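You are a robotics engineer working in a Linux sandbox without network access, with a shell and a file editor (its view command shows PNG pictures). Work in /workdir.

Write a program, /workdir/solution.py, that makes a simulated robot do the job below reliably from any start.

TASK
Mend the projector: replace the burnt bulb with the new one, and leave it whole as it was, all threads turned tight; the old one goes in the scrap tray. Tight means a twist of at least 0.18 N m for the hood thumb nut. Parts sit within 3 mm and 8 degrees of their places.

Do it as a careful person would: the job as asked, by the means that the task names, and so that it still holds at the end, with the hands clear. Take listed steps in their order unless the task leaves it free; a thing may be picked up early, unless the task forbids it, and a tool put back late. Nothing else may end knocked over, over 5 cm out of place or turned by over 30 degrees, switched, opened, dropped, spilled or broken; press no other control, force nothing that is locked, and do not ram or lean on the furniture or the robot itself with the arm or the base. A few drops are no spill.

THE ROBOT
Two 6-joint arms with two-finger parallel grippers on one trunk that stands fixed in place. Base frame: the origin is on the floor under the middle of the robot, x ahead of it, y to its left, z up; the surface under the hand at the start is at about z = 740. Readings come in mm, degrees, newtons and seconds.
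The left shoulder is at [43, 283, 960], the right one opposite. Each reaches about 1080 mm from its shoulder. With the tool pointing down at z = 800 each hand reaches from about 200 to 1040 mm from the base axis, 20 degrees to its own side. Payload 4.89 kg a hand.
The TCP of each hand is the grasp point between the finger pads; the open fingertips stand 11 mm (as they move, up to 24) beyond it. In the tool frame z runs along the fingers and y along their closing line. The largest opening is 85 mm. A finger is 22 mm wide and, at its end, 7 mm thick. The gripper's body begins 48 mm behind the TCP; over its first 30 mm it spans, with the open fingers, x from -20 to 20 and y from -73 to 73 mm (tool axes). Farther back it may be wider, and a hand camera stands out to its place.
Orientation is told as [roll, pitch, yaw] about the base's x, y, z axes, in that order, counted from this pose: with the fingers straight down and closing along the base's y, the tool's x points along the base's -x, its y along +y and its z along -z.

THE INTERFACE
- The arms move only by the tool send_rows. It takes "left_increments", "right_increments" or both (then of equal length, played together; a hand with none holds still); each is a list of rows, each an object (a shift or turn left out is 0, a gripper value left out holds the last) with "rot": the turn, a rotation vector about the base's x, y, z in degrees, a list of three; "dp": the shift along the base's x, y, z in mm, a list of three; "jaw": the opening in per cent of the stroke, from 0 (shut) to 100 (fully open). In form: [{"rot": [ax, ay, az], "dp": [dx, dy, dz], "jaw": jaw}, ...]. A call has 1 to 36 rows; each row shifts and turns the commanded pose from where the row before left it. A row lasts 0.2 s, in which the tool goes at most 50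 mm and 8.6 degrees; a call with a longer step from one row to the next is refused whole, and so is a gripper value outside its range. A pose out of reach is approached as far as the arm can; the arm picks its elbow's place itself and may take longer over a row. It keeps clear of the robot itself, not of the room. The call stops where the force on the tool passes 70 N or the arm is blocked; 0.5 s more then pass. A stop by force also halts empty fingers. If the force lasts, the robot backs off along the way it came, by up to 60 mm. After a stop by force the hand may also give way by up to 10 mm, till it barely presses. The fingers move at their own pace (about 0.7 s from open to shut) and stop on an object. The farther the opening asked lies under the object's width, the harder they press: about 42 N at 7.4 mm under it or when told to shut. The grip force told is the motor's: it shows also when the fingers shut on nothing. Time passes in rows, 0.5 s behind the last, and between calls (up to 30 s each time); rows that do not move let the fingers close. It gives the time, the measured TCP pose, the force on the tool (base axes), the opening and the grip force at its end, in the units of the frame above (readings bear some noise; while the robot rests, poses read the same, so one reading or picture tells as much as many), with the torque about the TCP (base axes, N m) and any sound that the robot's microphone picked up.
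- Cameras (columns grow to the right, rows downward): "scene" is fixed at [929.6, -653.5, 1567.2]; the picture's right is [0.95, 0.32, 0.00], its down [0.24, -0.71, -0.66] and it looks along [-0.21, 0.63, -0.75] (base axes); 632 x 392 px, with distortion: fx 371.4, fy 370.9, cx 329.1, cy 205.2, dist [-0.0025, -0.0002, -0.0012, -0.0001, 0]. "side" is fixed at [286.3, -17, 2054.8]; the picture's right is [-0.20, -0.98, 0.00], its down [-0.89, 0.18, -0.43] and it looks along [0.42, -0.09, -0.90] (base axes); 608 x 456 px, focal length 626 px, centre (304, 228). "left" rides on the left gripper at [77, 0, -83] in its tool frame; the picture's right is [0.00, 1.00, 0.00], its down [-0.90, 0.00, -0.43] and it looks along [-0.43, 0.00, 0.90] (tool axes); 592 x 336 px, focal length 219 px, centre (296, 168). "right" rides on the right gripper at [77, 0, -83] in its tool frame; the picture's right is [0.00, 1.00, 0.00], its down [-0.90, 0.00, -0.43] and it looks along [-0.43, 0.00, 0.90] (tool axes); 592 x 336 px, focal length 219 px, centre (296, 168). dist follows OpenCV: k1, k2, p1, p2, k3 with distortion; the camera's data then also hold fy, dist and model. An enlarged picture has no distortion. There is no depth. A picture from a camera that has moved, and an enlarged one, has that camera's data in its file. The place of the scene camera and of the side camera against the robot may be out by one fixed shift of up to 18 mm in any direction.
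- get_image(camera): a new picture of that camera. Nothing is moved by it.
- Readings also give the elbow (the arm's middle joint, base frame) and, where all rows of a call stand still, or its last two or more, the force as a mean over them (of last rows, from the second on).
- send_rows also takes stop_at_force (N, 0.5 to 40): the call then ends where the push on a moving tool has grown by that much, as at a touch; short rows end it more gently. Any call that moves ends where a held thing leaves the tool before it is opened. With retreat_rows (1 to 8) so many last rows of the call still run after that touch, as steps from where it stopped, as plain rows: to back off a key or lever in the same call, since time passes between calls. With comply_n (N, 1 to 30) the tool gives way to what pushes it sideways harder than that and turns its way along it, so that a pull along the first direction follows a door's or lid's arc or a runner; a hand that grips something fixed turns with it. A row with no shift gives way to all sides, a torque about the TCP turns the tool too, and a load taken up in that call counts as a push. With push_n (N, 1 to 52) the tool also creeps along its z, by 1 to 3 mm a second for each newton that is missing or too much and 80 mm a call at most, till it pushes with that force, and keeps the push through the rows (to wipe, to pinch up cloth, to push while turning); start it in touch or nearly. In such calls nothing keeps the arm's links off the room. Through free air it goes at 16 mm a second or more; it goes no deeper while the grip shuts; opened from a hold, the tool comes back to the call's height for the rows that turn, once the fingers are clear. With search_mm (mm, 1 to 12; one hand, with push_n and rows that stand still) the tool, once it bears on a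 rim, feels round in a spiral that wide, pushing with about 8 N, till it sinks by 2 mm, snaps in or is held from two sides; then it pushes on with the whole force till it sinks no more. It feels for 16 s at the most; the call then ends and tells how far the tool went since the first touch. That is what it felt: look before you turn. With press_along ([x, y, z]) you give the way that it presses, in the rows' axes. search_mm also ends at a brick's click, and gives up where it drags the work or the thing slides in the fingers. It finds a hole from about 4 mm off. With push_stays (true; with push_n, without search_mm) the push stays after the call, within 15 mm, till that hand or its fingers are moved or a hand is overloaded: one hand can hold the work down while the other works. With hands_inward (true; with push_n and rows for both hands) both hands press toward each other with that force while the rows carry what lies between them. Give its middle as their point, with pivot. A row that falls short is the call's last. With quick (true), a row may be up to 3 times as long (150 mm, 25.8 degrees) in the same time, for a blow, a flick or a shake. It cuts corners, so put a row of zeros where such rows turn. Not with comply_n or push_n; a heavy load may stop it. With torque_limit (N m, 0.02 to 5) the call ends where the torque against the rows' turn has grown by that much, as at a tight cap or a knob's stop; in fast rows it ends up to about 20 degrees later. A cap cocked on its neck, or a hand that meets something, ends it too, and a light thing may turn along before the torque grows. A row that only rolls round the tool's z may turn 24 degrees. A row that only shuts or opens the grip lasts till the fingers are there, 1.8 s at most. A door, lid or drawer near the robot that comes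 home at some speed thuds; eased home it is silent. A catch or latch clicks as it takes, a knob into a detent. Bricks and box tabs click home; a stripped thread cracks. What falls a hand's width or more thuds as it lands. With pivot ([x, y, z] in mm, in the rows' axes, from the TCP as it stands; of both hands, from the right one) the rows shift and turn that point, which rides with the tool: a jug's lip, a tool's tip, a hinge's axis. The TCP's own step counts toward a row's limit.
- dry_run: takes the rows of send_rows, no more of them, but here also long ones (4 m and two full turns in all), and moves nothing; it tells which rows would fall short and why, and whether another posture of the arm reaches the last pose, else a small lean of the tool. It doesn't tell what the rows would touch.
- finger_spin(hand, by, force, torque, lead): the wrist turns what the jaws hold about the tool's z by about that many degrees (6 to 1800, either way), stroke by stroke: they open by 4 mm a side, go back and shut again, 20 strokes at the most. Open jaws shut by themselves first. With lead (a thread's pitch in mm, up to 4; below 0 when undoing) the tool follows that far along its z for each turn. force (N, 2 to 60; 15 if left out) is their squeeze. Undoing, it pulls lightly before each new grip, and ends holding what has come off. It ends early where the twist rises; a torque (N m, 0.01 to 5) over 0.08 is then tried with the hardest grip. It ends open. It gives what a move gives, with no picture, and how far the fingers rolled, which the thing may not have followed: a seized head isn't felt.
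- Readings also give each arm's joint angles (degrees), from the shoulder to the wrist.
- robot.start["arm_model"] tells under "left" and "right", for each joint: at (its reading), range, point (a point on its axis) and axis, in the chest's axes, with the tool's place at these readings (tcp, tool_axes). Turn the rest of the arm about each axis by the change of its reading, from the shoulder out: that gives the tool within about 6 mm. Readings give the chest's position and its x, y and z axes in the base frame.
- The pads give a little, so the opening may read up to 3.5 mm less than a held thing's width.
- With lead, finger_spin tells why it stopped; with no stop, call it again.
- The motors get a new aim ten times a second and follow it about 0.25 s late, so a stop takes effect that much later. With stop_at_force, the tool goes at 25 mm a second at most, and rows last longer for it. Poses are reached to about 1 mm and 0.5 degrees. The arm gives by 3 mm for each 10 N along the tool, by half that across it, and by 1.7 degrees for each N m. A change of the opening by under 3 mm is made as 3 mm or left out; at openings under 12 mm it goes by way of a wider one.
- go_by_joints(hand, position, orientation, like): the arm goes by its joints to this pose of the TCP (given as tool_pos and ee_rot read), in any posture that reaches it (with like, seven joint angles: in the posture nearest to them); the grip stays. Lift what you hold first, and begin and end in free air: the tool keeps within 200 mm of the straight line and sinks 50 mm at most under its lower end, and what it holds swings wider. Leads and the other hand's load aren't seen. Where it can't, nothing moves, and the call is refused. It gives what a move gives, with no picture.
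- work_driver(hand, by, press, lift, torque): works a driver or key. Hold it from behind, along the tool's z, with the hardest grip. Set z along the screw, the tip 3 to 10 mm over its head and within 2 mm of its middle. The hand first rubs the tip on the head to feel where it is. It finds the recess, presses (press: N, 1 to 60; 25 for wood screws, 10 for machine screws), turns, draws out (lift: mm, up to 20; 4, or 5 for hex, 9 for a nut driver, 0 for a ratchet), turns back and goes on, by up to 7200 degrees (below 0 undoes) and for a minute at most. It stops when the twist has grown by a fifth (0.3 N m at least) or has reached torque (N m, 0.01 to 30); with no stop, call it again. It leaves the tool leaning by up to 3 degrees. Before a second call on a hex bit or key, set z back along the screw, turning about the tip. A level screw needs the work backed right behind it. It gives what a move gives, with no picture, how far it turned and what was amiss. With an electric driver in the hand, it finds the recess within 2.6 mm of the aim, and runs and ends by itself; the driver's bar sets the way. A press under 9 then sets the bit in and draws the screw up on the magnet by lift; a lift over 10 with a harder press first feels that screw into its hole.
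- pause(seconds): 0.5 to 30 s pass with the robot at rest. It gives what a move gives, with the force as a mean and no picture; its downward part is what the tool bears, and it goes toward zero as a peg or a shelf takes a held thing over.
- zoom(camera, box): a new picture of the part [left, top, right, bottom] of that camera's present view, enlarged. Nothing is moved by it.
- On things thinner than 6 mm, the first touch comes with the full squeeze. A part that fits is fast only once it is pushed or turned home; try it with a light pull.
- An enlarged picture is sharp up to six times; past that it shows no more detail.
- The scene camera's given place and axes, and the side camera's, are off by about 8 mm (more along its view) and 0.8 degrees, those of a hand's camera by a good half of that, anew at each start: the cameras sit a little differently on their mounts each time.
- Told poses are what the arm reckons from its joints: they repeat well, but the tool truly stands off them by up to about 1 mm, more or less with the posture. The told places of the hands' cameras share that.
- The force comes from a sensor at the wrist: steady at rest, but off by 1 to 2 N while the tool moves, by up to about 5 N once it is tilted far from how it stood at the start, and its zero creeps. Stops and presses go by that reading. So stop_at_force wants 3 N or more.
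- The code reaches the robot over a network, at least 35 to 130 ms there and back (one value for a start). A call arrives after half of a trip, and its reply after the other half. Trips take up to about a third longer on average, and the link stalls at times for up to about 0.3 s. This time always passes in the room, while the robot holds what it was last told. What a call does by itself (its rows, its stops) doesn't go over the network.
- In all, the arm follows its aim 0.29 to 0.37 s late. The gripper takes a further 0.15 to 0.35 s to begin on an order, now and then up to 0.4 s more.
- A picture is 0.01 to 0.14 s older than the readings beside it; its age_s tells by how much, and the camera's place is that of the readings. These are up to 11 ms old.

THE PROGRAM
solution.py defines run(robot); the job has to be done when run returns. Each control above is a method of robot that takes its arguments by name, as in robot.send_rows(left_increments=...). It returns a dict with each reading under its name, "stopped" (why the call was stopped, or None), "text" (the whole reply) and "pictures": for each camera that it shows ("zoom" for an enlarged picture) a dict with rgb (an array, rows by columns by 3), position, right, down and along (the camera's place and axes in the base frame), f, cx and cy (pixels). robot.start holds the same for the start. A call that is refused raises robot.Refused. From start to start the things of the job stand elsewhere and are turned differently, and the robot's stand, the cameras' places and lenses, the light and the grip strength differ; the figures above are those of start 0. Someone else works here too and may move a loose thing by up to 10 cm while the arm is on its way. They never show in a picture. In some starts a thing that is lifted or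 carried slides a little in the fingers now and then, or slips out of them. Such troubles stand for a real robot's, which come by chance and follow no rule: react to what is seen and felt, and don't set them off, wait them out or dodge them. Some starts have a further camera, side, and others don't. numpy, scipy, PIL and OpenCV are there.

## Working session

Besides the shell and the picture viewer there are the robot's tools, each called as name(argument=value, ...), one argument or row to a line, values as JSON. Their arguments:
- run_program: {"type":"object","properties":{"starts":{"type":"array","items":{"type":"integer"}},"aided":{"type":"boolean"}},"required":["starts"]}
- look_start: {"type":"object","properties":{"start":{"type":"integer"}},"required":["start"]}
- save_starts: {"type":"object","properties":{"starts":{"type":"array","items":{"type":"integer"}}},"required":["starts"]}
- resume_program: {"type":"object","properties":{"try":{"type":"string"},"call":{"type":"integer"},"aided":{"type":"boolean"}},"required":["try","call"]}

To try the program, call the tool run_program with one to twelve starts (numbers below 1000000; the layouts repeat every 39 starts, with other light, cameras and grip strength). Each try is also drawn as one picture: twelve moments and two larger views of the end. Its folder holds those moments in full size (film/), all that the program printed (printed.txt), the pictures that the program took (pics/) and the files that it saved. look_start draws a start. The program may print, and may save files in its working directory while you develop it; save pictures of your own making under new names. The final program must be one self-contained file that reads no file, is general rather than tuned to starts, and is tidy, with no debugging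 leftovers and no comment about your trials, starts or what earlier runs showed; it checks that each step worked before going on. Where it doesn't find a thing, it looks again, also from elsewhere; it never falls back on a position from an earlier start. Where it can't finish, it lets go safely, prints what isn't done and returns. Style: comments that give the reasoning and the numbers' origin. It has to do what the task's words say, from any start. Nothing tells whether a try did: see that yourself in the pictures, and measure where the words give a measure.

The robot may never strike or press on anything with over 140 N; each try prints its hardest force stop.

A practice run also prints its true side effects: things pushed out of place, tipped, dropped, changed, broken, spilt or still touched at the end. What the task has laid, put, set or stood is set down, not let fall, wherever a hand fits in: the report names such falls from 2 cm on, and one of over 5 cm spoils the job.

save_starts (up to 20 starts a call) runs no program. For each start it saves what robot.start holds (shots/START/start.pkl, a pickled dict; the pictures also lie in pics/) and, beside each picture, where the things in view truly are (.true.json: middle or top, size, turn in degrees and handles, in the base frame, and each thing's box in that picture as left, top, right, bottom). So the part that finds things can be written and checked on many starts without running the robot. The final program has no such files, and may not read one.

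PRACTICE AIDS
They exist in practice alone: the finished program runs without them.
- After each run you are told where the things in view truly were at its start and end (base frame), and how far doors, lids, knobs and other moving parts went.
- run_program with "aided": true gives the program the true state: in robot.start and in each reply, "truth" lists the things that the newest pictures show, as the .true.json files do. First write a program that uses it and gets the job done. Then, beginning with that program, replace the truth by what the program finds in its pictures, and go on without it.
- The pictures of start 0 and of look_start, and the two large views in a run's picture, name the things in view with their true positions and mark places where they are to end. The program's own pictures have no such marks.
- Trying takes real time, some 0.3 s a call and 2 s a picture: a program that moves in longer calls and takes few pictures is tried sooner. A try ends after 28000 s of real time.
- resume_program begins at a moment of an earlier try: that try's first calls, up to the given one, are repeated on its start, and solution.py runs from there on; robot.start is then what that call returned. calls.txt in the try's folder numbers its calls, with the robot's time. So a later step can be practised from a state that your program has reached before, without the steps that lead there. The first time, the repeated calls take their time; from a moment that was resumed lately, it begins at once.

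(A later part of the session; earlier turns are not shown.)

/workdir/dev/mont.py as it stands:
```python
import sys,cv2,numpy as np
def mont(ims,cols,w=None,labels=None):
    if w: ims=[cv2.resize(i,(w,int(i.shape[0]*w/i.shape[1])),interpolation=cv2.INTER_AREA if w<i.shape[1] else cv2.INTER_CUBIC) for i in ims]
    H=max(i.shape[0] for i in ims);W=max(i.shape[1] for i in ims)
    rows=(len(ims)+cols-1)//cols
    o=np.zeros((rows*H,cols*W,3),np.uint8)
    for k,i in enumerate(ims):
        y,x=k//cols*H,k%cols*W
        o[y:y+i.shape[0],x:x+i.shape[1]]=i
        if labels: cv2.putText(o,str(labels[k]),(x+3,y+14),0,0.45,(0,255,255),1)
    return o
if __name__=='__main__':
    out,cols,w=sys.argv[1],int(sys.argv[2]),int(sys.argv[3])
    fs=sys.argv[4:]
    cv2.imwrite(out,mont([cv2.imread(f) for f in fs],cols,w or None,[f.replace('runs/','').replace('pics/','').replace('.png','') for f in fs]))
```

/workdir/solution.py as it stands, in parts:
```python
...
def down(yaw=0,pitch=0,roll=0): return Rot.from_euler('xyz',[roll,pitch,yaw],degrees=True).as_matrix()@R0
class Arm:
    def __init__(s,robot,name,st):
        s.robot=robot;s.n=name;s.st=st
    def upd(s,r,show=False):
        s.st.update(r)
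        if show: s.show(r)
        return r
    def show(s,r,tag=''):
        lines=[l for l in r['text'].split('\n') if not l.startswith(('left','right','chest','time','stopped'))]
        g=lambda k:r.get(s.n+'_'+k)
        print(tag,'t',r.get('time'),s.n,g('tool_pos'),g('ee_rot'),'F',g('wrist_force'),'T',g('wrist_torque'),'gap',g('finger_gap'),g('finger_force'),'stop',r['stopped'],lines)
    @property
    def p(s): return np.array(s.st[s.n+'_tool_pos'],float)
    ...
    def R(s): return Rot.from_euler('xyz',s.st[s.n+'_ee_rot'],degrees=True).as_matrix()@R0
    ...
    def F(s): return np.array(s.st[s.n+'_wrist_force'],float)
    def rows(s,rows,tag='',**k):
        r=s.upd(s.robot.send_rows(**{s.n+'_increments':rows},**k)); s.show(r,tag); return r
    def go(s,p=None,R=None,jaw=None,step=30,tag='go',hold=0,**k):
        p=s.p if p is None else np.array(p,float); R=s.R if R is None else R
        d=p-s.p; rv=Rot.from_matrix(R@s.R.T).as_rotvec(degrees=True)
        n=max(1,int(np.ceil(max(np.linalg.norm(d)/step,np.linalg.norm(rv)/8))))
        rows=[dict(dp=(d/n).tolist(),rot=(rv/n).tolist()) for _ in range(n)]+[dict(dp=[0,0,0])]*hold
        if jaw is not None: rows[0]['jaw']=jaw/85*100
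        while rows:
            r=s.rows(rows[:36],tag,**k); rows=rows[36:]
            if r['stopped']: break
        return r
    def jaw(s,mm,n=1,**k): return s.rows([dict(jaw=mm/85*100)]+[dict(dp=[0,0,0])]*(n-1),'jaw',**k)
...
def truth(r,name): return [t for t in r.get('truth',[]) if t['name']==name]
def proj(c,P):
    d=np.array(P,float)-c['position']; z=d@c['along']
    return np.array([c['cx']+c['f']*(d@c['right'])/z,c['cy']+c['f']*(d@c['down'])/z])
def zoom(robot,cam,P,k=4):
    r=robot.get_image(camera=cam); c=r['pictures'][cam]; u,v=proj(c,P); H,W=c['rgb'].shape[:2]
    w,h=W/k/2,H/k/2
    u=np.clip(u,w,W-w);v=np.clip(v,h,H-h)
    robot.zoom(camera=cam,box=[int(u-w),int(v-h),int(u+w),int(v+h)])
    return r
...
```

View /workdir/tmp/a.png

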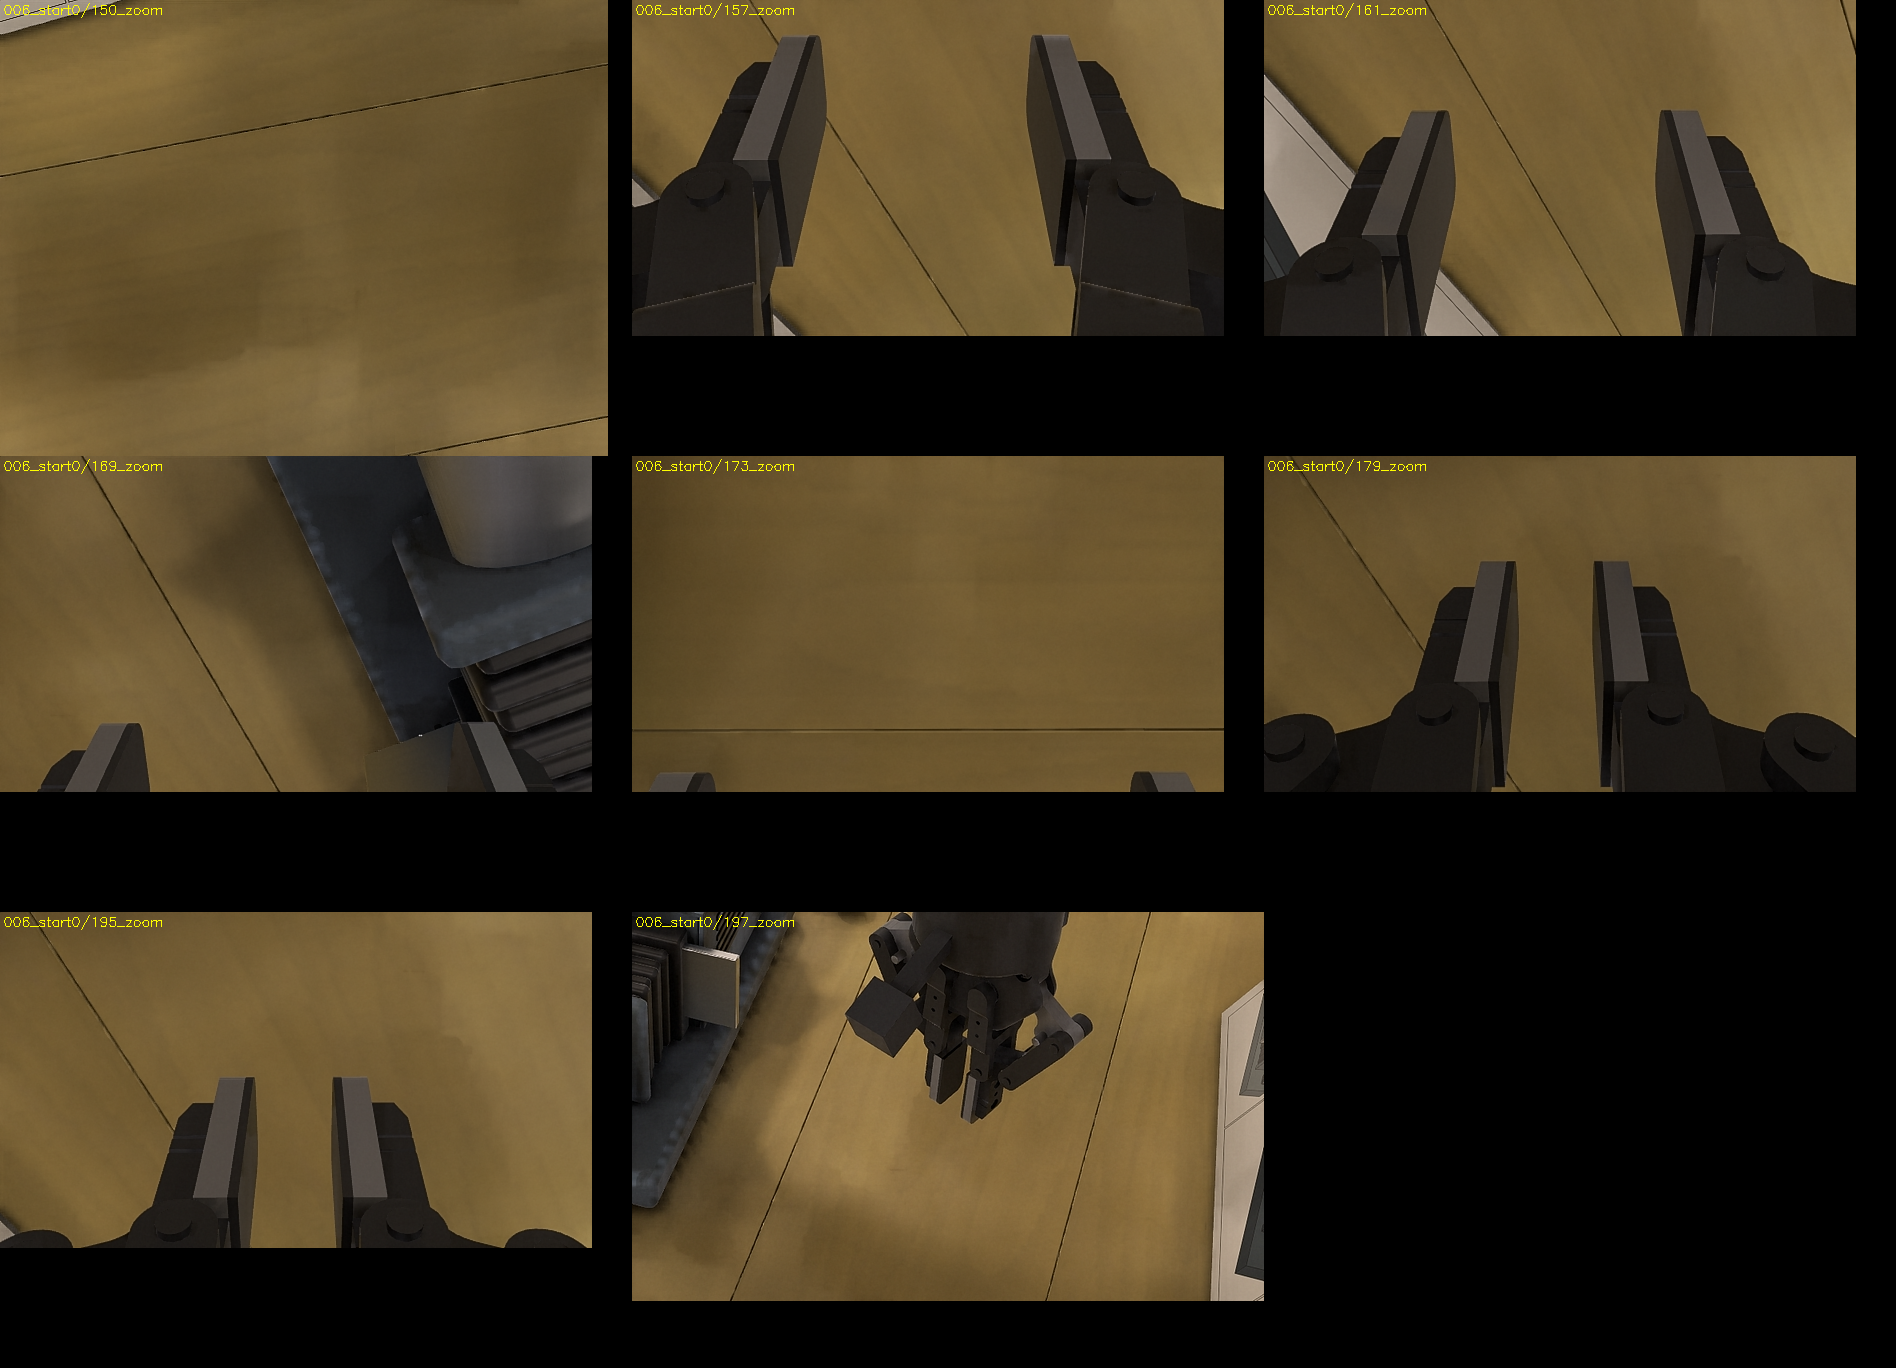

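```bash
cd /workdir; paste <(sed -n 50,100p runs/005_start0/calls.txt) <(sed -n 50,100p runs/006_start0/calls.txt) | awk 'NR%3==0'; python3 -c "
import cv2;i=cv2.imread('runs/006_start0/film.png');print(i.shape);cv2.imwrite('tmp/a.png',cv2.resize(i,None,fx=.7,fy=.7,interpolation=cv2.INTER_AREA))"
```

```text
52 120.6 s send_rows	52 120.4 s send_rows
55 124.3 s send_rows	55 122.8 s send_rows
58 127.0 s get_image	58 125.5 s get_image
61 132.5 s send_rows	61 131.0 s send_rows
64 142.4 s send_rows	64 140.9 s send_rows
67 155.4 s send_rows	67 153.4 s send_rows
70 169.0 s send_rows	70 166.4 s send_rows
73 183.2 s send_rows	73 180.1 s send_rows
76 194.4 s send_rows	76 191.1 s send_rows
79 202.5 s send_rows	79 200.5 s send_rows
82 209.2 s send_rows	82 208.2 s send_rows
85 209.3 s get_image	85 208.3 s get_image
88 213.0 s send_rows	88 212.9 s send_rows
91 215.6 s send_rows	91 215.1 s send_rows
94 216.8 s zoom	94 216.3 s zoom
97 222.4 s get_image	97 218.8 s get_image
100 222.6 s zoom	100 218.9 s zoom
(1000, 1280, 3)
```

View /workdir/tmp/a.png

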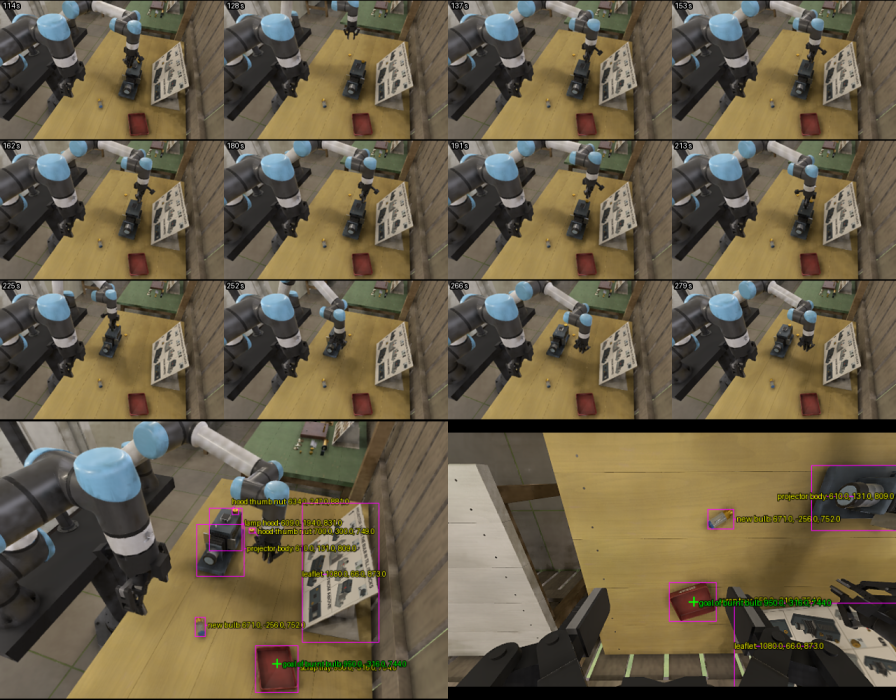

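```bash
cd /workdir; python3 - <<'E'
s=open('dev/base0.py').read()
s=s.replace("s.robot=robot;s.n=name;s.st=st","s.robot=robot;s.n=name;s.st=st;s.cp=s.p;s.cR=s.R")
s=s.replace("""        r=s.upd(s.robot.send_rows(**{s.n+'_increments':rows},**k)); s.show(r,tag); return r""",
"""        r=s.upd(s.robot.send_rows(**{s.n+'_increments':rows},**k))
        for w in rows:
            s.cp=s.cp+w.get('dp',0); s.cR=Rot.from_rotvec(w.get('rot',[0,0,0]),degrees=True).as_matrix()@s.cR
        e=s.p-s.cp; er=Rot.from_matrix(s.R@s.cR.T).as_rotvec(degrees=True)
        s.show(r,tag+' e'+str(np.round(e,1).tolist())+str(np.round(er,1).tolist()))
        if r['stopped'] or 'push_n' in k: s.cp[2]=s.p[2]
        return r""")
s=s.replace("p=s.p if p is None else np.array(p,float); R=s.R if R is None else R","p=s.cp if p is None else np.array(p,float); R=s.cR if R is None else R")
s=s.replace("d=p-s.p; rv=Rot.from_matrix(R@s.R.T)","d=p-s.cp; rv=Rot.from_matrix(R@s.cR.T)")
s=s.replace("print(tag,'t',r.get('time'),s.n,g('tool_pos'),g('ee_rot'),'F',g('wrist_force'),'T',g('wrist_torque'),'gap',g('finger_gap'),g('finger_force'),'stop',r['stopped'],lines)",
"print((' '.join(map(str,[tag,r.get('time'),g('tool_pos'),g('ee_rot'),'F',g('wrist_force'),'T',g('wrist_torque'),'g',g('finger_gap'),g('finger_force'),r['stopped'] or '',lines or '']))).replace(', ',','))")
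open('dev/base0.py','w').write(s)
E
cat dev/base0.py > solution.py; cat >> solution.py <<'E'
def T(r,*names):
    for n in names:
        for t in truth(r,n): print('   ',n,t.get('centre'),t['yaw'],t.get('tilt'))
def run(robot):
    st=dict(robot.start); L=Arm(robot,'left',st); Rr=Arm(robot,'right',st)
    Rr.go([500,-400,1100])
    h=np.array(truth(st,'lamp hood')[0]['centre']); X,Y=h[:2]
    for k,n in enumerate(([X-24,Y-54],[X+24,Y+54])):
        L.go([n[0],n[1],935],down(-150),jaw=38)
        L.go([n[0],n[1],895],step=15,hold=1)
        for i in range(18):
            r=L.rows([dict(jaw=16/.85)]+[dict(rot=[0,0,23],dp=[0,0,23/360])]*14+([dict(dp=[0,0,3]),dict(),dict()] if i>4 else []),'turn')
            if i>4 and L.F[2]>-3.5: break
            L.rows(([dict(dp=[0,0,-3])] if i>4 else [])+[dict(jaw=36/.85)]+[dict(rot=[0,0,-23])]*14,'back')
        L.go(L.cp+[0,0,25],step=5,stop_at_force=6)
        q=[X-100-60*k,Y+200]
        L.go([*q,935],down(75))
        L.go([*q,785],down(0))
        L.go([*q,755],step=2,stop_at_force=3)
        L.jaw(60)
        L.go([*q,935])
    L.go([X,Y,935]); L.go([X,Y,892],step=15,hold=1); L.jaw(20)
    L.go([X,Y,1002],step=5,stop_at_force=8)
    L.go([X-250,Y+100,1002],step=25)
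    L.go([X-250,Y+100,870],step=25)
    L.go([X-250,Y+100,840],step=2,stop_at_force=5)
    L.jaw(58)
    L.go([X-250,Y+100,920])
    L.go([X,Y,920],down(66))
    L.go([X,Y,850],step=15,hold=1)
    L.jaw(40)
    zoom(robot,'left',L.p,3)
    L.go([X,Y,925],step=5,stop_at_force=8,hold=2)
    r=zoom(robot,'left',L.p-[0,0,20],3); T(r,'lamp chimney','burnt bulb')
    q=[X-130,Y+70]
    L.go([X-130,Y,925])
    L.go([*q,925],down(0))
    L.go([*q,830])
    L.go([*q,805],step=2,stop_at_force=3)
    L.jaw(60)
    L.go([*q,910])
    r=zoom(robot,'left',[*q,790],3); T(r,'lamp chimney','burnt bulb')
    L.go([X,Y,910],down(0))
    r=zoom(robot,'left',[X,Y,810],4)
    L.go([X,Y,910],down(66),jaw=40)
    L.go([X,Y,832],step=15,hold=1)
    L.jaw(15)
    r=zoom(robot,'left',[X,Y,810],3)
    for i in range(12):
        L.rows([dict(dp=[0,0,1.5])],'pull')
    L.rows([dict(dp=[0,0,5])]*2,'pull')
    r=zoom(robot,'left',[X,Y,810],3); T(r,'projector body','burnt bulb')
    r=zoom(robot,'scene',[X,Y,800],6); T(r,'projector body','burnt bulb')
    L.go([X,Y,825],step=1,stop_at_force=3)
    for i in range(12):
        r=L.rows([dict(dp=[0,0,-1.5])],'push')
        if L.F[2]>40: break
    r=zoom(robot,'left',[X,Y,810],3); T(r,'projector body','burnt bulb')
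E
```

```text
(no output)
```

run_program(
  starts=[0,2,3,6],
  aided=true,
)

```text
start 0: the program ran to its end; ended at 232 s after 108 calls; force stops 0; side effects: pj base was pushed out of place; pj chimney is still touched; picture: runs/007_start0/film.png
truly, at the start (base frame, mm): lamp hood middle [830.0, 52.0, 830.0], turned -90.0 degrees; new bulb middle [671.0, -256.0, 752.0], turned -125.0 degrees; hood thumb nut middle [854.0, 106.0, 876.0], turned -90.0 degrees; hood thumb nut middle [806.0, -2.0, 876.0], turned -90.0 degrees; scrap tray top [950.0, -316.0, 744.0], turned -68.0 degrees
truly, at the end (base frame, mm): lamp chimney middle [766.0, 69.0, 812.0], turned -91.0 degrees; lamp hood middle [655.0, 129.0, 797.0], turned -103.0 degrees; new bulb middle [671.0, -256.0, 752.0], turned -125.0 degrees; hood thumb nut middle [668.0, 251.0, 749.0], turned -166.0 degrees; hood thumb nut middle [729.0, 252.0, 749.0], turned 176.0 degrees; burnt bulb middle [768.0, 70.0, 806.0], turned -91.0 degrees; scrap tray top [950.0, -316.0, 744.0], turned -68.0 degrees; projector body middle [767.0, 8.0, 809.0], turned -91.0 degrees; leaflet middle [1080.0, 66.0, 873.0], turned -83.0 degrees; scrap tray middle [950.0, -316.0, 754.0], turned -68.0 degrees
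0.1,-0.4,-0.7] T [0.03,0.01,-0.01] g 14.9 0.0  
pull e[2.6,-1.7,-2.6][0.5,-0.2,-17.2] 209.7 [832.6,50.3,844.4] [0.1,-0.5,48.8] F [0.7,-0.3,-0.4] T [0.03,0.08,-0.01] g 14.9 0.1  
pull e[2.6,-2.0,-2.0][0.5,-0.2,-17.2] 210.6 [832.6,50.0,846.5] [0.1,-0.5,48.8] F [0.9,-0.2,-0.4] T [0.01,0.12,-0.02] g 14.9 0.1  
pull e[2.4,-1.8,-2.4][0.5,-0.2,-17.2] 211.5 [832.4,50.2,847.6] [0.1,-0.5,48.8] F [0.8,0.2,-0.3] T [-0.04,0.11,-0.01] g 14.9 0.0  
pull e[2.5,-1.8,-2.4][0.5,-0.2,-17.2] 212.6 [832.5,50.2,857.6] [0.1,-0.5,48.8] F [0.2,-0.2,-0.5] T [0.01,0.02,-0.01] g 14.9 0.0  
    projector body [767.0, 8.0, 809.0] -91.0 0
    burnt bulb [768.0, 70.0, 806.0] -91.0 0
    projector body [767.0, 8.0, 809.0] -91.0 0
    burnt bulb [768.0, 70.0, 806.0] -91.0 0
go e[3.1,-1.4,-2.6][0.5,-0.2,-17.2] 220.6 [833.1,50.6,822.4] [0.1,-0.5,48.8] F [0.1,0.0,1.0] T [-0.02,0.0,0.0] g 14.9 0.1  
push e[3.0,-1.2,-2.5][0.5,-0.1,-17.2] 221.5 [833.0,50.8,821.0] [0.2,-0.5,48.8] F [0.0,0.0,0.7] T [-0.03,0.0,0.01] g 14.9 0.0  
push e[2.8,-1.5,-2.0][0.5,-0.2,-17.2] 222.4 [832.8,50.5,820.0] [0.1,-0.5,48.8] F [-0.2,0.7,0.9] T [-0.13,-0.02,0.01] g 14.9 0.0  
push e[2.9,-1.4,-2.6][0.5,-0.2,-17.2] 223.3 [832.9,50.6,817.9] [0.1,-0.5,48.8] F [0.3,0.1,0.7] T [-0.05,0.04,0.0] g 14.9 0.2  
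push e[2.9,-1.4,-2.2][0.5,-0.2,-17.2] 224.2 [832.9,50.6,816.8] [0.1,-0.5,48.8] F [-0.3,0.1,0.7] T [-0.04,-0.06,0.0] g 14.9 0.0  
push e[2.7,-1.4,-2.7][0.5,-0.2,-17.2] 225.1 [832.7,50.6,814.8] [0.1,-0.5,48.8] F [0.1,-0.1,0.6] T [0.0,0.02,-0.01] g 14.9 0.1  
push e[3.0,-1.2,-2.1][0.5,-0.2,-17.2] 226.0 [833.0,50.8,813.9] [0.1,-0.5,48.8] F [-0.1,-0.1,0.8] T [0.0,-0.02,0.01] g 14.9 0.1  
push e[2.9,-1.3,-2.6][0.5,-0.1,-17.2] 226.9 [832.9,50.7,811.9] [0.2,-0.5,48.8] F [0.3,-0.2,0.6] T [0.02,0.04,0.0] g 14.9 0.1  
push e[2.8,-1.4,-2.7][0.5,-0.1,-17.2] 227.8 [832.8,50.6,810.3] [0.2,-0.5,48.8] F [0.6,-0.5,0.8] T [0.05,0.08,0.0] g 14.9 0.0  
push e[2.8,-1.6,-2.0][0.5,-0.1,-17.2] 228.7 [832.8,50.4,809.5] [0.2,-0.5,48.8] F [0.2,-0.3,0.5] T [0.02,0.03,0.0] g 14.9 0.0  
push e[3.1,-1.2,-2.2][0.5,0.0,-17.2] 229.7 [833.1,50.8,807.8] [0.3,-0.4,48.8] F [1.6,-0.1,1.5] T [0.05,0.16,-0.03] g 14.9 0.1  
push e[3.0,-1.3,-2.2][0.5,0.2,-17.2] 230.6 [833.0,50.7,806.3] [0.4,-0.3,48.8] F [1.1,-0.3,2.4] T [0.09,0.09,-0.06] g 14.9 0.0  
push e[3.0,-1.0,-2.6][0.5,0.2,-17.2] 231.5 [833.0,51.0,804.4] [0.4,-0.3,48.8] F [1.5,-0.4,2.5] T [0.13,0.16,-0.06] g 14.9 0.1  
    projector body [767.0, 8.0, 809.0] -91.0 0
    burnt bulb [768.0, 70.0, 806.0] -91.0 0

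start 2: the program ran to its end; ended at 239 s after 108 calls; force stops 0; side effects: pj chimney is still touched; pj chimney does not stay where it was left; picture: runs/007_start2/film.png
truly, at the start (base frame, mm): lamp hood middle [830.0, 152.0, 830.0], turned -90.0 degrees; new bulb middle [670.0, 15.0, 752.0], turned 66.0 degrees; hood thumb nut middle [854.0, 206.0, 876.0], turned -90.0 degrees; hood thumb nut middle [806.0, 98.0, 876.0], turned -90.0 degrees; scrap tray top [858.0, -272.0, 744.0], turned -61.0 degrees; scrap tray middle [858.0, -272.0, 754.0], turned -61.0 degrees
truly, at the end (base frame, mm): lamp chimney middle [811.0, 152.0, 820.0], turned -86.0 degrees; lamp hood middle [589.0, 225.0, 797.0], turned -104.0 degrees; new bulb middle [670.0, 15.0, 752.0], turned 66.0 degrees; hood thumb nut middle [671.0, 352.0, 749.0], turned -167.0 degrees; hood thumb nut middle [733.0, 352.0, 749.0], turned -179.0 degrees; burnt bulb middle [804.0, 155.0, 808.0], turned -86.0 degrees; scrap tray top [858.0, -272.0, 744.0], turned -61.0 degrees; projector body middle [808.0, 96.0, 809.0], turned -82.0 degrees; leaflet middle [1092.0, -7.0, 873.0], turned -94.0 degrees; scrap tray middle [858.0, -272.0, 754.0], turned -61.0 degrees
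.7  
pull e[0.9,-0.1,-0.5][0.0,0.1,-10.6] 221.5 [830.9,151.9,848.0] [0.1,0.0,55.4] F [-0.6,1.0,-0.7] T [0.05,0.01,-0.02] g 35.6 14.2  
pull e[1.5,-0.1,0.2][0.2,0.1,-10.1] 223.2 [831.5,151.9,850.2] [0.2,-0.1,55.9] F [-0.4,-0.5,0.7] T [0.16,0.03,-0.02] g 35.3 18.3  
pull e[0.9,0.2,-0.5][0.2,0.1,-10.1] 224.3 [830.9,152.2,859.5] [0.2,-0.1,55.9] F [0.2,-0.2,-0.7] T [0.09,0.12,-0.02] g 35.6 18.0  
    projector body [808.0, 96.0, 809.0] -82.0 0
    burnt bulb [803.0, 156.0, 808.0] -85.0 7
    projector body [808.0, 96.0, 809.0] -82.0 0
    burnt bulb [803.0, 156.0, 808.0] -86.0 7
go e[0.7,0.3,26.3][0.2,0.1,-10.1] 227.3 [830.7,152.3,851.3] [0.2,-0.1,55.9] F [-1.2,-0.4,0.9] T [0.11,-0.08,0.0] g 35.6 18.4 stopped in row 11 (left hand): the force on the tool changed by as much as was asked; the commanded pose now lies on the row's line,as far along as the tool got 
push e[0.7,0.3,1.4][0.2,0.1,-10.1] 228.3 [830.7,152.3,851.2] [0.2,-0.1,55.9] F [-0.5,-0.4,2.9] T [0.11,-0.03,0.0] g 35.6 18.1  
push e[0.8,0.3,2.8][0.1,0.3,-10.1] 229.2 [830.8,152.3,851.1] [0.3,0.0,55.9] F [-0.6,-0.4,6.5] T [0.11,0.04,0.0] g 35.6 18.2  
push e[0.9,0.3,4.2][0.2,0.4,-10.1] 230.2 [830.9,152.3,851.0] [0.4,0.0,55.9] F [-0.6,-0.4,8.5] T [0.14,0.14,0.0] g 35.6 18.6  
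push e[1.1,0.3,5.7][0.2,0.4,-10.1] 231.1 [831.1,152.3,851.0] [0.5,0.0,55.9] F [-0.8,-0.4,10.2] T [0.18,0.19,0.0] g 35.6 18.5  
push e[1.3,0.5,6.9][0.3,0.5,-10.1] 232.0 [831.3,152.5,850.7] [0.6,0.0,55.9] F [-0.9,-0.4,13.9] T [0.22,0.31,-0.01] g 35.6 18.5  
push e[1.6,0.6,8.3][0.3,0.6,-10.1] 233.0 [831.6,152.6,850.6] [0.7,0.0,55.9] F [-1.0,0.2,15.4] T [0.18,0.38,-0.01] g 35.6 18.4  
push e[1.7,0.5,9.8][0.3,0.6,-10.1] 233.9 [831.7,152.5,850.6] [0.7,0.0,55.9] F [0.0,0.5,18.9] T [0.28,0.4,-0.04] g 35.6 19.0  
push e[1.8,0.3,11.1][0.4,0.6,-10.1] 234.8 [831.8,152.3,850.4] [0.7,-0.1,55.9] F [0.2,0.6,20.5] T [0.26,0.46,-0.04] g 35.6 18.7  
push e[2.3,-0.1,12.6][0.3,0.6,-10.1] 235.8 [832.3,151.9,850.4] [0.7,0.0,55.9] F [0.7,0.5,22.3] T [0.27,0.52,-0.04] g 35.6 17.9  
push e[2.3,-0.0,14.0][0.3,0.6,-10.1] 236.7 [832.3,152.0,850.3] [0.7,0.0,55.9] F [1.4,-1.0,25.8] T [0.29,0.56,-0.03] g 35.6 18.2  
push e[2.6,-0.1,15.3][0.3,0.6,-10.1] 237.6 [832.6,151.9,850.1] [0.7,0.0,55.9] F [1.2,-1.7,27.2] T [0.36,0.54,-0.03] g 35.6 18.3  
push e[3.0,-0.2,16.3][0.4,0.6,-10.1] 238.6 [833.0,151.8,849.6] [0.7,-0.1,55.9] F [1.7,-1.7,28.7] T [0.35,0.59,-0.02] g 35.6 18.6  
    projector body [808.0, 96.0, 809.0] -82.0 0
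    burnt bulb [804.0, 155.0, 808.0] -86.0 9

start 3: the program ran to its end; ended at 243 s after 108 calls; force stops 0; side effects: pj burnt is still touched; picture: runs/007_start3/film.png
truly, at the start (base frame, mm): lamp hood middle [830.0, 252.0, 830.0], turned -90.0 degrees; new bulb middle [784.0, -122.0, 752.0], turned -83.0 degrees; hood thumb nut middle [854.0, 306.0, 876.0], turned -90.0 degrees; hood thumb nut middle [806.0, 198.0, 876.0], turned -90.0 degrees; scrap tray top [954.0, -152.0, 744.0], turned -92.0 degrees
truly, at the end (base frame, mm): lamp chimney middle [699.0, 323.0, 780.0], turned -156.0 degrees; lamp hood middle [580.0, 353.0, 797.0], turned -93.0 degrees; new bulb middle [784.0, -122.0, 752.0], turned -83.0 degrees; hood thumb nut middle [670.0, 453.0, 749.0], turned -167.0 degrees; hood thumb nut middle [730.0, 453.0, 749.0], turned -173.0 degrees; burnt bulb middle [830.0, 252.0, 806.0], turned -90.0 degrees; scrap tray top [954.0, -152.0, 744.0], turned -92.0 degrees; projector body middle [830.0, 190.0, 809.0], turned -90.0 degrees; leaflet middle [1091.0, 240.0, 873.0], turned -80.0 degrees; scrap tray middle [954.0, -152.0, 754.0], turned -92.0 degrees
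[0.2,0.1,-2.9] 222.8 [830.1,253.1,848.4] [0.2,-0.1,63.1] F [-0.1,-0.1,-0.2] T [0.0,0.01,-0.01] g 24.8 36.3  
pull e[0.1,1.0,-0.5][0.2,0.1,-2.9] 223.7 [830.1,253.0,849.5] [0.2,-0.1,63.1] F [-0.5,-0.4,-0.3] T [0.07,-0.05,-0.01] g 24.8 36.7  
pull e[0.1,0.8,-0.3][0.2,0.1,-2.9] 224.8 [830.1,252.8,859.7] [0.2,-0.1,63.1] F [0.2,0.4,-0.4] T [-0.07,0.03,-0.02] g 24.8 36.5  
    projector body [830.0, 190.0, 809.0] -90.0 0
    burnt bulb [830.0, 252.0, 834.0] -90.0 0
    projector body [830.0, 190.0, 809.0] -90.0 0
    burnt bulb [830.0, 252.0, 834.0] -90.0 0
go e[0.1,0.8,8.3][0.2,0.1,-2.9] 231.4 [830.1,252.8,833.3] [0.2,-0.1,63.1] F [0.0,0.1,0.7] T [-0.04,0.0,0.01] g 24.8 36.7 stopped in row 29 (left hand): the force on the tool changed by as much as was asked; the commanded pose now lies on the row's line,as far along as the tool got 
push e[0.2,0.8,1.5][0.3,0.1,-2.9] 232.3 [830.2,252.8,833.3] [0.2,-0.2,63.1] F [-0.2,0.1,2.8] T [-0.04,-0.02,0.02] g 24.8 36.5  
push e[0.3,0.8,2.9][0.3,0.1,-2.9] 233.3 [830.3,252.8,833.2] [0.2,-0.2,63.1] F [-0.7,0.4,6.4] T [-0.05,0.03,0.02] g 24.8 36.2  
push e[0.5,0.7,4.4][0.2,0.0,-2.9] 234.2 [830.5,252.7,833.2] [0.1,-0.2,63.1] F [-1.1,0.4,8.5] T [-0.06,0.01,0.01] g 24.8 36.7  
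push e[0.4,0.8,5.8][0.1,-0.2,-2.9] 235.2 [830.4,252.8,833.1] [-0.1,-0.2,63.1] F [0.1,0.1,12.0] T [-0.07,-0.01,0.01] g 24.8 36.4  
push e[0.3,0.8,7.3][0.1,-0.2,-2.9] 236.1 [830.3,252.8,833.1] [-0.1,-0.2,63.1] F [0.0,0.1,13.9] T [-0.08,-0.02,0.01] g 24.8 37.4  
push e[0.6,0.7,8.8][0.3,-0.1,-2.9] 237.1 [830.6,252.7,833.1] [0.0,-0.3,63.1] F [-0.9,0.2,17.6] T [-0.06,0.07,0.01] g 24.8 36.7  
push e[0.6,0.7,10.2][0.2,-0.2,-2.9] 238.0 [830.6,252.7,833.0] [-0.1,-0.3,63.1] F [-1.4,0.3,19.4] T [-0.09,0.07,0.01] g 24.8 36.7  
push e[0.6,0.7,11.7][0.2,-0.2,-2.9] 238.9 [830.6,252.7,833.0] [-0.1,-0.3,63.1] F [-2.4,0.3,23.0] T [-0.06,0.1,0.01] g 24.8 36.7  
push e[0.7,0.6,13.3][0.2,-0.2,-2.9] 239.9 [830.7,252.6,833.1] [-0.1,-0.3,63.1] F [-2.5,0.4,25.0] T [-0.07,0.18,0.01] g 24.8 36.3  
push e[0.3,0.6,13.9][0.3,-0.1,-2.9] 240.8 [830.3,252.6,832.2] [0.0,-0.3,63.1] F [-4.3,0.5,26.8] T [-0.06,0.2,0.03] g 24.8 36.0  ['heard: snap']
push e[0.3,0.6,15.4][0.3,-0.1,-2.9] 241.7 [830.3,252.6,832.2] [0.0,-0.3,63.1] F [-3.9,0.7,29.0] T [-0.07,0.2,0.03] g 24.8 36.5  
push e[0.3,0.6,16.9][0.3,-0.1,-2.9] 242.7 [830.3,252.6,832.2] [0.0,-0.3,63.1] F [-4.4,0.9,32.7] T [-0.09,0.29,0.03] g 24.8 36.5  
    projector body [830.0, 190.0, 809.0] -90.0 0
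    burnt bulb [830.0, 252.0, 806.0] -90.0 0

start 6: the program ran to its end; ended at 242 s after 108 calls; force stops 0; side effects: pj chimney is still touched; picture: runs/007_start6/film.png
truly, at the start (base frame, mm): lamp hood middle [780.0, 252.0, 830.0], turned -90.0 degrees; new bulb middle [712.0, -53.0, 752.0], turned -95.0 degrees; hood thumb nut middle [804.0, 306.0, 876.0], turned -90.0 degrees; hood thumb nut middle [756.0, 198.0, 876.0], turned -90.0 degrees; scrap tray top [846.0, -167.0, 744.0], turned -56.0 degrees
truly, at the end (base frame, mm): lamp chimney middle [766.0, 251.0, 821.0], turned -82.0 degrees; lamp hood middle [591.0, 348.0, 797.0], turned -93.0 degrees; new bulb middle [712.0, -53.0, 752.0], turned -95.0 degrees; hood thumb nut middle [622.0, 451.0, 749.0], turned -170.0 degrees; hood thumb nut middle [683.0, 452.0, 749.0], turned -174.0 degrees; burnt bulb middle [760.0, 255.0, 808.0], turned -82.0 degrees; scrap tray top [846.0, -167.0, 744.0], turned -56.0 degrees; projector body middle [764.0, 195.0, 809.0], turned -84.0 degrees; leaflet middle [1014.0, 268.0, 873.0], turned -82.0 degrees; scrap tray middle [846.0, -167.0, 754.0], turned -56.0 degrees
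 e[0.6,-0.5,-0.4][0.4,0.0,-3.9] 225.0 [780.6,251.5,848.1] [0.2,-0.4,62.1] F [-0.1,1.8,-0.8] T [0.0,0.04,-0.03] g 37.2 29.0  
pull e[0.3,0.1,0.1][0.4,0.0,-3.8] 226.0 [780.3,252.1,850.1] [0.2,-0.3,62.2] F [-1.5,0.7,-1.3] T [0.05,0.05,-0.01] g 35.6 28.7  
pull e[0.5,-0.6,-0.3][0.3,-0.0,-3.8] 227.2 [780.5,251.4,859.7] [0.1,-0.3,62.2] F [-1.2,0.7,-1.8] T [0.01,-0.1,-0.02] g 34.7 28.7  
    projector body [764.0, 195.0, 809.0] -84.0 0
    burnt bulb [761.0, 254.0, 808.0] -82.0 7
    projector body [764.0, 195.0, 809.0] -84.0 0
    burnt bulb [761.0, 254.0, 808.0] -82.0 7
go e[0.8,-0.7,26.0][0.5,0.2,-3.9] 230.5 [780.8,251.3,851.0] [0.4,-0.4,62.1] F [-1.1,0.3,0.2] T [0.05,-0.05,0.0] g 35.3 28.8 stopped in row 11 (left hand): the force on the tool changed by as much as was asked; the commanded pose now lies on the row's line,as far along as the tool got 
push e[0.7,-0.7,1.4][0.5,0.2,-3.9] 231.4 [780.7,251.3,850.9] [0.4,-0.4,62.1] F [-0.8,-0.4,2.3] T [0.1,-0.03,0.01] g 35.3 28.9  
push e[0.8,-0.8,2.9][0.6,0.3,-3.8] 232.4 [780.8,251.2,850.9] [0.5,-0.4,62.2] F [-0.4,-0.4,6.2] T [0.1,0.15,0.02] g 35.3 28.8  
push e[0.8,-0.7,4.3][0.4,0.2,-3.8] 233.4 [780.8,251.3,850.8] [0.4,-0.3,62.2] F [-1.7,-0.1,8.6] T [0.21,0.12,0.01] g 35.3 28.8  
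push e[0.9,-0.9,5.8][0.4,0.4,-3.8] 234.3 [780.9,251.1,850.8] [0.5,-0.2,62.2] F [-1.6,-0.2,12.1] T [0.17,0.26,0.01] g 35.3 28.5  
push e[1.0,-0.9,7.2][0.4,0.5,-3.8] 235.3 [781.0,251.1,850.7] [0.6,-0.1,62.2] F [-1.7,-0.2,14.0] T [0.19,0.32,0.0] g 35.3 29.1  
push e[1.2,-1.0,8.6][0.4,0.6,-3.8] 236.3 [781.2,251.0,850.6] [0.7,-0.1,62.2] F [-1.8,-0.1,17.6] T [0.18,0.43,0.02] g 35.3 28.7  
push e[1.3,-1.1,10.1][0.4,0.7,-3.8] 237.2 [781.3,250.9,850.6] [0.8,-0.1,62.2] F [-1.9,-0.3,20.0] T [0.23,0.52,0.02] g 35.3 29.1  
push e[1.3,-1.0,11.6][0.4,0.5,-3.8] 238.2 [781.3,251.0,850.6] [0.6,-0.1,62.2] F [-1.6,-1.4,22.0] T [0.16,0.5,0.02] g 35.3 29.0  
push e[1.5,-1.1,12.9][0.5,0.8,-3.8] 239.2 [781.5,250.9,850.4] [0.9,-0.1,62.2] F [-2.1,-1.1,25.5] T [0.17,0.59,0.03] g 35.3 29.1  
push e[1.5,-1.0,14.4][0.4,0.7,-3.8] 240.2 [781.5,251.0,850.4] [0.8,-0.1,62.2] F [-1.8,-1.5,27.3] T [0.16,0.65,0.04] g 35.3 28.7  
push e[1.7,-1.0,15.8][0.5,0.8,-3.8] 241.1 [781.7,251.0,850.3] [0.9,-0.1,62.2] F [-2.3,-2.0,31.0] T [0.23,0.72,0.05] g 35.3 29.3  
push e[1.9,-1.0,17.2][0.5,0.9,-3.8] 242.1 [781.9,251.0,850.2] [1.0,-0.1,62.2] F [-2.5,-1.8,32.6] T [0.24,0.83,0.06] g 35.3 28.9  
    projector body [764.0, 195.0, 809.0] -84.0 0
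    burnt bulb [760.0, 255.0, 808.0] -82.0 4
```

```bash
cd /workdir; ls runs
```

```text
002_start0
003_start0
004_start0
005_start0
006_start0
007_start0
007_start2
007_start3
007_start6
```

```bash
cd /workdir; for s in 2; do cut -c1-175 runs/007_start$s/printed.txt | sed -n '2,6p;16,26p;38,58p' | sed 's/T \[[^]]*\] //'; done; echo; grep pull runs/007_start3/printed.txt | cut -d' ' -f3,4,7 | tr '\n' ';'
```

```text
go e[0.5,0.7,0.2][0.3,-0.1,0.2] 6.9 [806.5,98.7,935.2] [-0.2,0.2,-149.8] F [-0.3,-0.5,-0.2] g 38.4 0.1  
go e[0.3,0.5,0.3][0.3,-0.1,0.3] 8.4 [806.3,98.5,895.3] [-0.2,0.2,-149.7] F [0.6,-0.6,-0.2] g 38.4 0.0  
turn e[0.5,-0.1,0.5][-0.0,-0.2,-10.3] 12.5 [806.5,97.9,896.4] [0.0,0.2,161.7] F [-1.3,-4.9,-0.3] g 26.0 34.7  
back e[0.7,1.4,0.9][-0.1,-0.0,-10.3] 16.7 [806.7,99.4,896.8] [0.1,0.0,-160.3] F [0.1,-0.2,-0.5] g 36.0 0.0  
turn e[1.1,-0.4,0.9][-0.2,0.0,-10.1] 21.2 [807.1,97.6,897.7] [0.2,0.0,161.9] F [-0.3,-3.5,-0.8] g 25.7 35.8  
turn e[0.9,0.7,2.8][-0.5,-0.1,-10.2] 64.2 [806.9,98.7,907.1] [0.5,0.2,161.8] F [0.2,-3.7,-1.8] g 25.7 32.8  
go e[0.6,1.4,3.9][-0.3,-0.0,-10.4] 65.9 [806.6,99.4,933.2] [0.3,0.1,161.6] F [-0.2,-0.7,-1.5] g 25.7 33.6  
go e[1.5,0.4,3.3][0.1,0.2,-10.2] 69.2 [731.5,352.4,938.3] [0.2,0.0,64.8] F [0.1,-0.9,-0.3] g 25.7 33.5  
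go e[1.8,0.4,3.9][0.1,-0.0,-10.4] 72.0 [731.8,352.4,788.9] [0.1,0.0,-10.4] F [0.3,-0.8,-0.4] g 25.7 33.5  
go e[1.6,0.6,16.6][0.1,0.1,-10.3] 74.9 [731.6,352.6,771.6] [0.1,0.1,-10.3] F [0.1,-0.5,0.5] g 25.7 33.0 stopped in row 12 (left hand): the force on the tool
jaw e[1.6,0.6,0.0][0.1,0.1,-10.3] 76.2 [731.6,352.6,771.6] [0.1,0.1,-10.3] F [-0.5,-0.5,0.5] g 60.5 0.1  
go e[1.5,0.7,0.2][0.1,-0.0,-10.3] 78.2 [731.5,352.7,935.2] [0.1,0.0,-10.3] F [1.1,-0.3,0.1] g 60.5 0.0  
go e[1.0,0.3,0.1][-0.1,0.2,-10.4] 82.7 [855.0,206.3,935.1] [0.0,-0.2,-160.4] F [-0.1,-0.2,0.0] g 38.4 0.0  
go e[0.8,0.4,-0.1][-0.0,0.1,-10.3] 84.2 [854.8,206.4,894.9] [0.0,-0.1,-160.3] F [0.7,-0.3,0.4] g 38.4 0.1  
turn e[0.8,-0.2,0.1][-0.1,-0.1,-10.2] 88.6 [854.8,205.8,896.0] [0.1,0.1,161.8] F [-0.5,-0.5,-0.8] g 25.7 35.7  
back e[1.1,0.0,0.1][-0.1,0.2,-10.2] 92.7 [855.1,206.0,896.0] [0.0,-0.2,-160.2] F [-0.1,-0.6,-0.2] g 36.3 0.0  
go e[0.7,0.1,3.5][-0.3,-0.0,-10.4] 142.4 [854.7,206.1,932.8] [0.3,0.1,161.6] F [0.2,-0.2,-1.1] g 25.7 36.1  
go e[-0.3,0.2,2.7][0.0,0.1,-10.2] 145.8 [669.7,352.2,937.7] [0.1,0.0,64.8] F [0.1,0.0,-0.6] g 25.7 36.2  
go e[0.5,0.1,2.6][0.1,0.2,-10.2] 148.6 [670.5,352.1,787.6] [0.1,0.2,-10.2] F [-0.5,-0.1,0.0] g 25.7 36.2  
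go e[0.3,0.2,15.8][0.1,0.2,-10.2] 151.5 [670.3,352.2,770.8] [0.1,0.2,-10.2] F [-0.3,-0.7,0.7] g 25.7 35.9 stopped in row 12 (left hand): the force on the to
jaw e[0.3,0.2,0.0][0.1,0.2,-10.2] 153.1 [670.3,352.2,770.8] [0.1,0.2,-10.2] F [-0.3,-0.6,0.3] g 59.5 0.0  
go e[0.3,-0.2,-0.2][0.1,0.1,-10.2] 155.0 [670.3,351.8,934.8] [0.1,0.1,-10.2] F [0.3,-0.5,-0.4] g 59.5 0.1  
go e[0.1,-0.1,-0.5][0.2,0.3,-10.2] 157.5 [830.1,151.9,934.5] [0.2,0.3,-10.2] F [-0.4,-0.3,-0.1] g 59.5 0.0  
go e[0.4,0.1,-0.2][0.1,0.2,-10.2] 159.1 [830.4,152.1,891.8] [0.1,0.2,-10.2] F [0.0,-0.1,0.4] g 59.5 0.0  
jaw e[0.5,0.1,0.0][0.1,0.2,-9.4] 160.4 [830.5,152.1,892.0] [0.1,0.2,-9.4] F [-0.5,-0.3,0.5] g 39.7 40.1  
go e[0.7,0.9,-69.5][0.1,0.2,-8.9] 163.0 [830.7,152.9,932.5] [0.1,0.2,-8.9] F [-0.7,-1.0,2.0] g 38.8 40.6 stopped in row 10 (left hand): the force on the too
go e[0.5,-0.4,-4.1][0.4,0.1,-10.5] 166.8 [580.5,251.6,997.9] [0.4,0.1,-10.5] F [-0.1,0.0,-2.4] g 36.0 40.4  
go e[1.4,-0.4,-0.4][-0.1,-0.2,-10.5] 168.8 [581.4,251.6,869.6] [-0.1,-0.2,-10.5] F [-1.3,-0.8,7.1] g 36.0 40.9  
go e[1.8,-0.4,29.5][-0.0,-0.1,-10.5] 169.9 [581.8,251.6,869.5] [0.0,-0.1,-10.5] F [-0.4,-0.8,0.9] g 36.0 41.4 stopped in row 3 (left hand): the force on t
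jaw e[0.5,-0.1,-0.2][-0.0,-0.1,-10.5] 171.5 [580.5,251.9,869.3] [0.0,-0.1,-10.5] F [-0.5,-0.1,-0.1] g 58.3 0.1  
go e[0.1,-0.1,-0.3][-0.0,-0.2,-10.5] 172.6 [580.1,251.9,919.7] [0.0,-0.2,-10.5] F [-0.4,-0.3,-0.2] g 58.3 0.1  
go e[0.8,0.0,-0.8][0.0,0.4,-10.4] 175.1 [830.8,152.0,919.2] [0.4,0.2,55.6] F [-0.4,0.5,-0.1] g 58.3 0.1  
go e[1.2,0.4,3.3][0.1,0.4,-10.5] 177.8 [831.2,152.4,853.3] [0.4,0.1,55.5] F [-2.7,1.7,7.3] g 62.3 4.1  
jaw e[1.3,0.3,1.0][0.1,0.3,-10.5] 180.3 [831.3,152.3,851.0] [0.3,0.1,55.5] F [-1.1,0.7,5.0] g 44.0 1.3  
go e[1.1,0.3,-0.6][0.1,0.3,-10.5] 184.6 [831.1,152.3,924.4] [0.3,0.1,55.5] F [-0.5,0.0,-0.4] g 40.0 0.0  
    lamp chimney [801.0, 157.0, 812.0] -82.0 0
    burnt bulb [800.0, 158.0, 806.0] -82.0 0

213.2 [830.3,252.7,832.2] [0.4,-0.2,-1.3];214.2 [830.3,252.7,832.2] [0.1,0.0,-5.2];215.1 [830.4,252.7,832.2] [-0.1,-0.2,-10.1];216.0 [830.4,252.7,832.2] [-0.5,-0.1,-13.6];217.1 [830.3,253.0,839.3] [0.0,-0.1,0.0];218.1 [830.1,253.1,840.8] [0.1,0.1,0.1];219.0 [830.1,253.0,842.6] [0.0,0.5,0.1];219.9 [830.1,252.9,843.4] [0.0,0.2,-0.4];220.9 [830.0,252.9,845.4] [-0.4,0.4,-0.2];221.8 [830.2,253.0,846.2] [0.0,0.2,-0.3];222.8 [830.1,253.1,848.4] [-0.1,-0.1,-0.2];223.7 [830.1,253.0,849.5] [-0.5,-0.4,-0.3];224.8 [830.1,252.8,859.7] [0.2,0.4,-0.4];
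```

```bash
cd /workdir; python3 dev/mont.py tmp/a.png 3 0 $(ls runs/007_start3/pics/*zoom.png | sed -n '2,7p'); cat dev/base0.py > solution.py; cat >> solution.py <<'E'
import sys
def run(robot):
    out=sys.stdout; sys.stdout=open('log.txt','w')
    st=dict(robot.start); L=Arm(robot,'left',st); Rr=Arm(robot,'right',st)
    D=[]
    def snap(tag,cam,box=None):
        r=robot.zoom(camera=cam,box=box) if box else robot.get_image(camera=cam)
        c=r['pictures']['zoom' if box else cam]; a=L if cam=='left' else Rr
        D.append(dict(tag=tag,cam=cam,c=c,p=a.p,R=a.R,gap=a.gap,truth=r.get('truth'))); return c
    def zs(tag,c,P,k):
        u,v=proj(c,P); w,h=296/k,168/k
        if w<u<592-w and h<v<336-h: snap(tag,'left',[int(u-w),int(v-h),int(u-w)+int(2*w),int(v-h)+int(2*h)])
    for x in (450,680):
        Rr.go([x,-270,1150],down(0),hold=2); L.go([x,270,1150],down(0),hold=2)
        snap('survey','left');snap('survey','right')
    Rr.go([520,-350,950],down(0)); L.go([520,350,950],down(0))
    for g in (85,45,10):
        for a in (L,Rr):
            a.jaw(g,3)
            if g==85:
                snap('finger',a.n,[100,195,248,279]);snap('finger',a.n,[344,195,492,279])
            elif g==45: snap('finger',a.n,[197,175,395,287])
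            else: snap('finger',a.n,[222,180,370,264])
    Rr.go([500,-400,1100])
    h=np.array(truth(robot.start,'lamp hood')[0]['centre']); X,Y=h[:2]
    for yaw,z in ((0,1020),(-24,945),(66,945),(140,945),(-24,980),(-114,945)):
        L.go([X,Y,z],down(yaw),jaw=85,hold=3)
        c=snap('full','left')
        zs('nut0',c,[X-24,Y-54,885],5);zs('nut1',c,[X+24,Y+54,885],5);zs('cap',c,[X,Y,888],4)
    L.go([X,Y,945],down(0),jaw=60);L.go([X,Y,892],step=15,hold=1); L.jaw(20)
    for i in range(16): L.rows([dict(dp=[0,0,1.5]),{},{}],'pull')
    pickle.dump(D,open('data.pkl','wb')); sys.stdout.close(); sys.stdout=out
E
```

```text
(no output)
```

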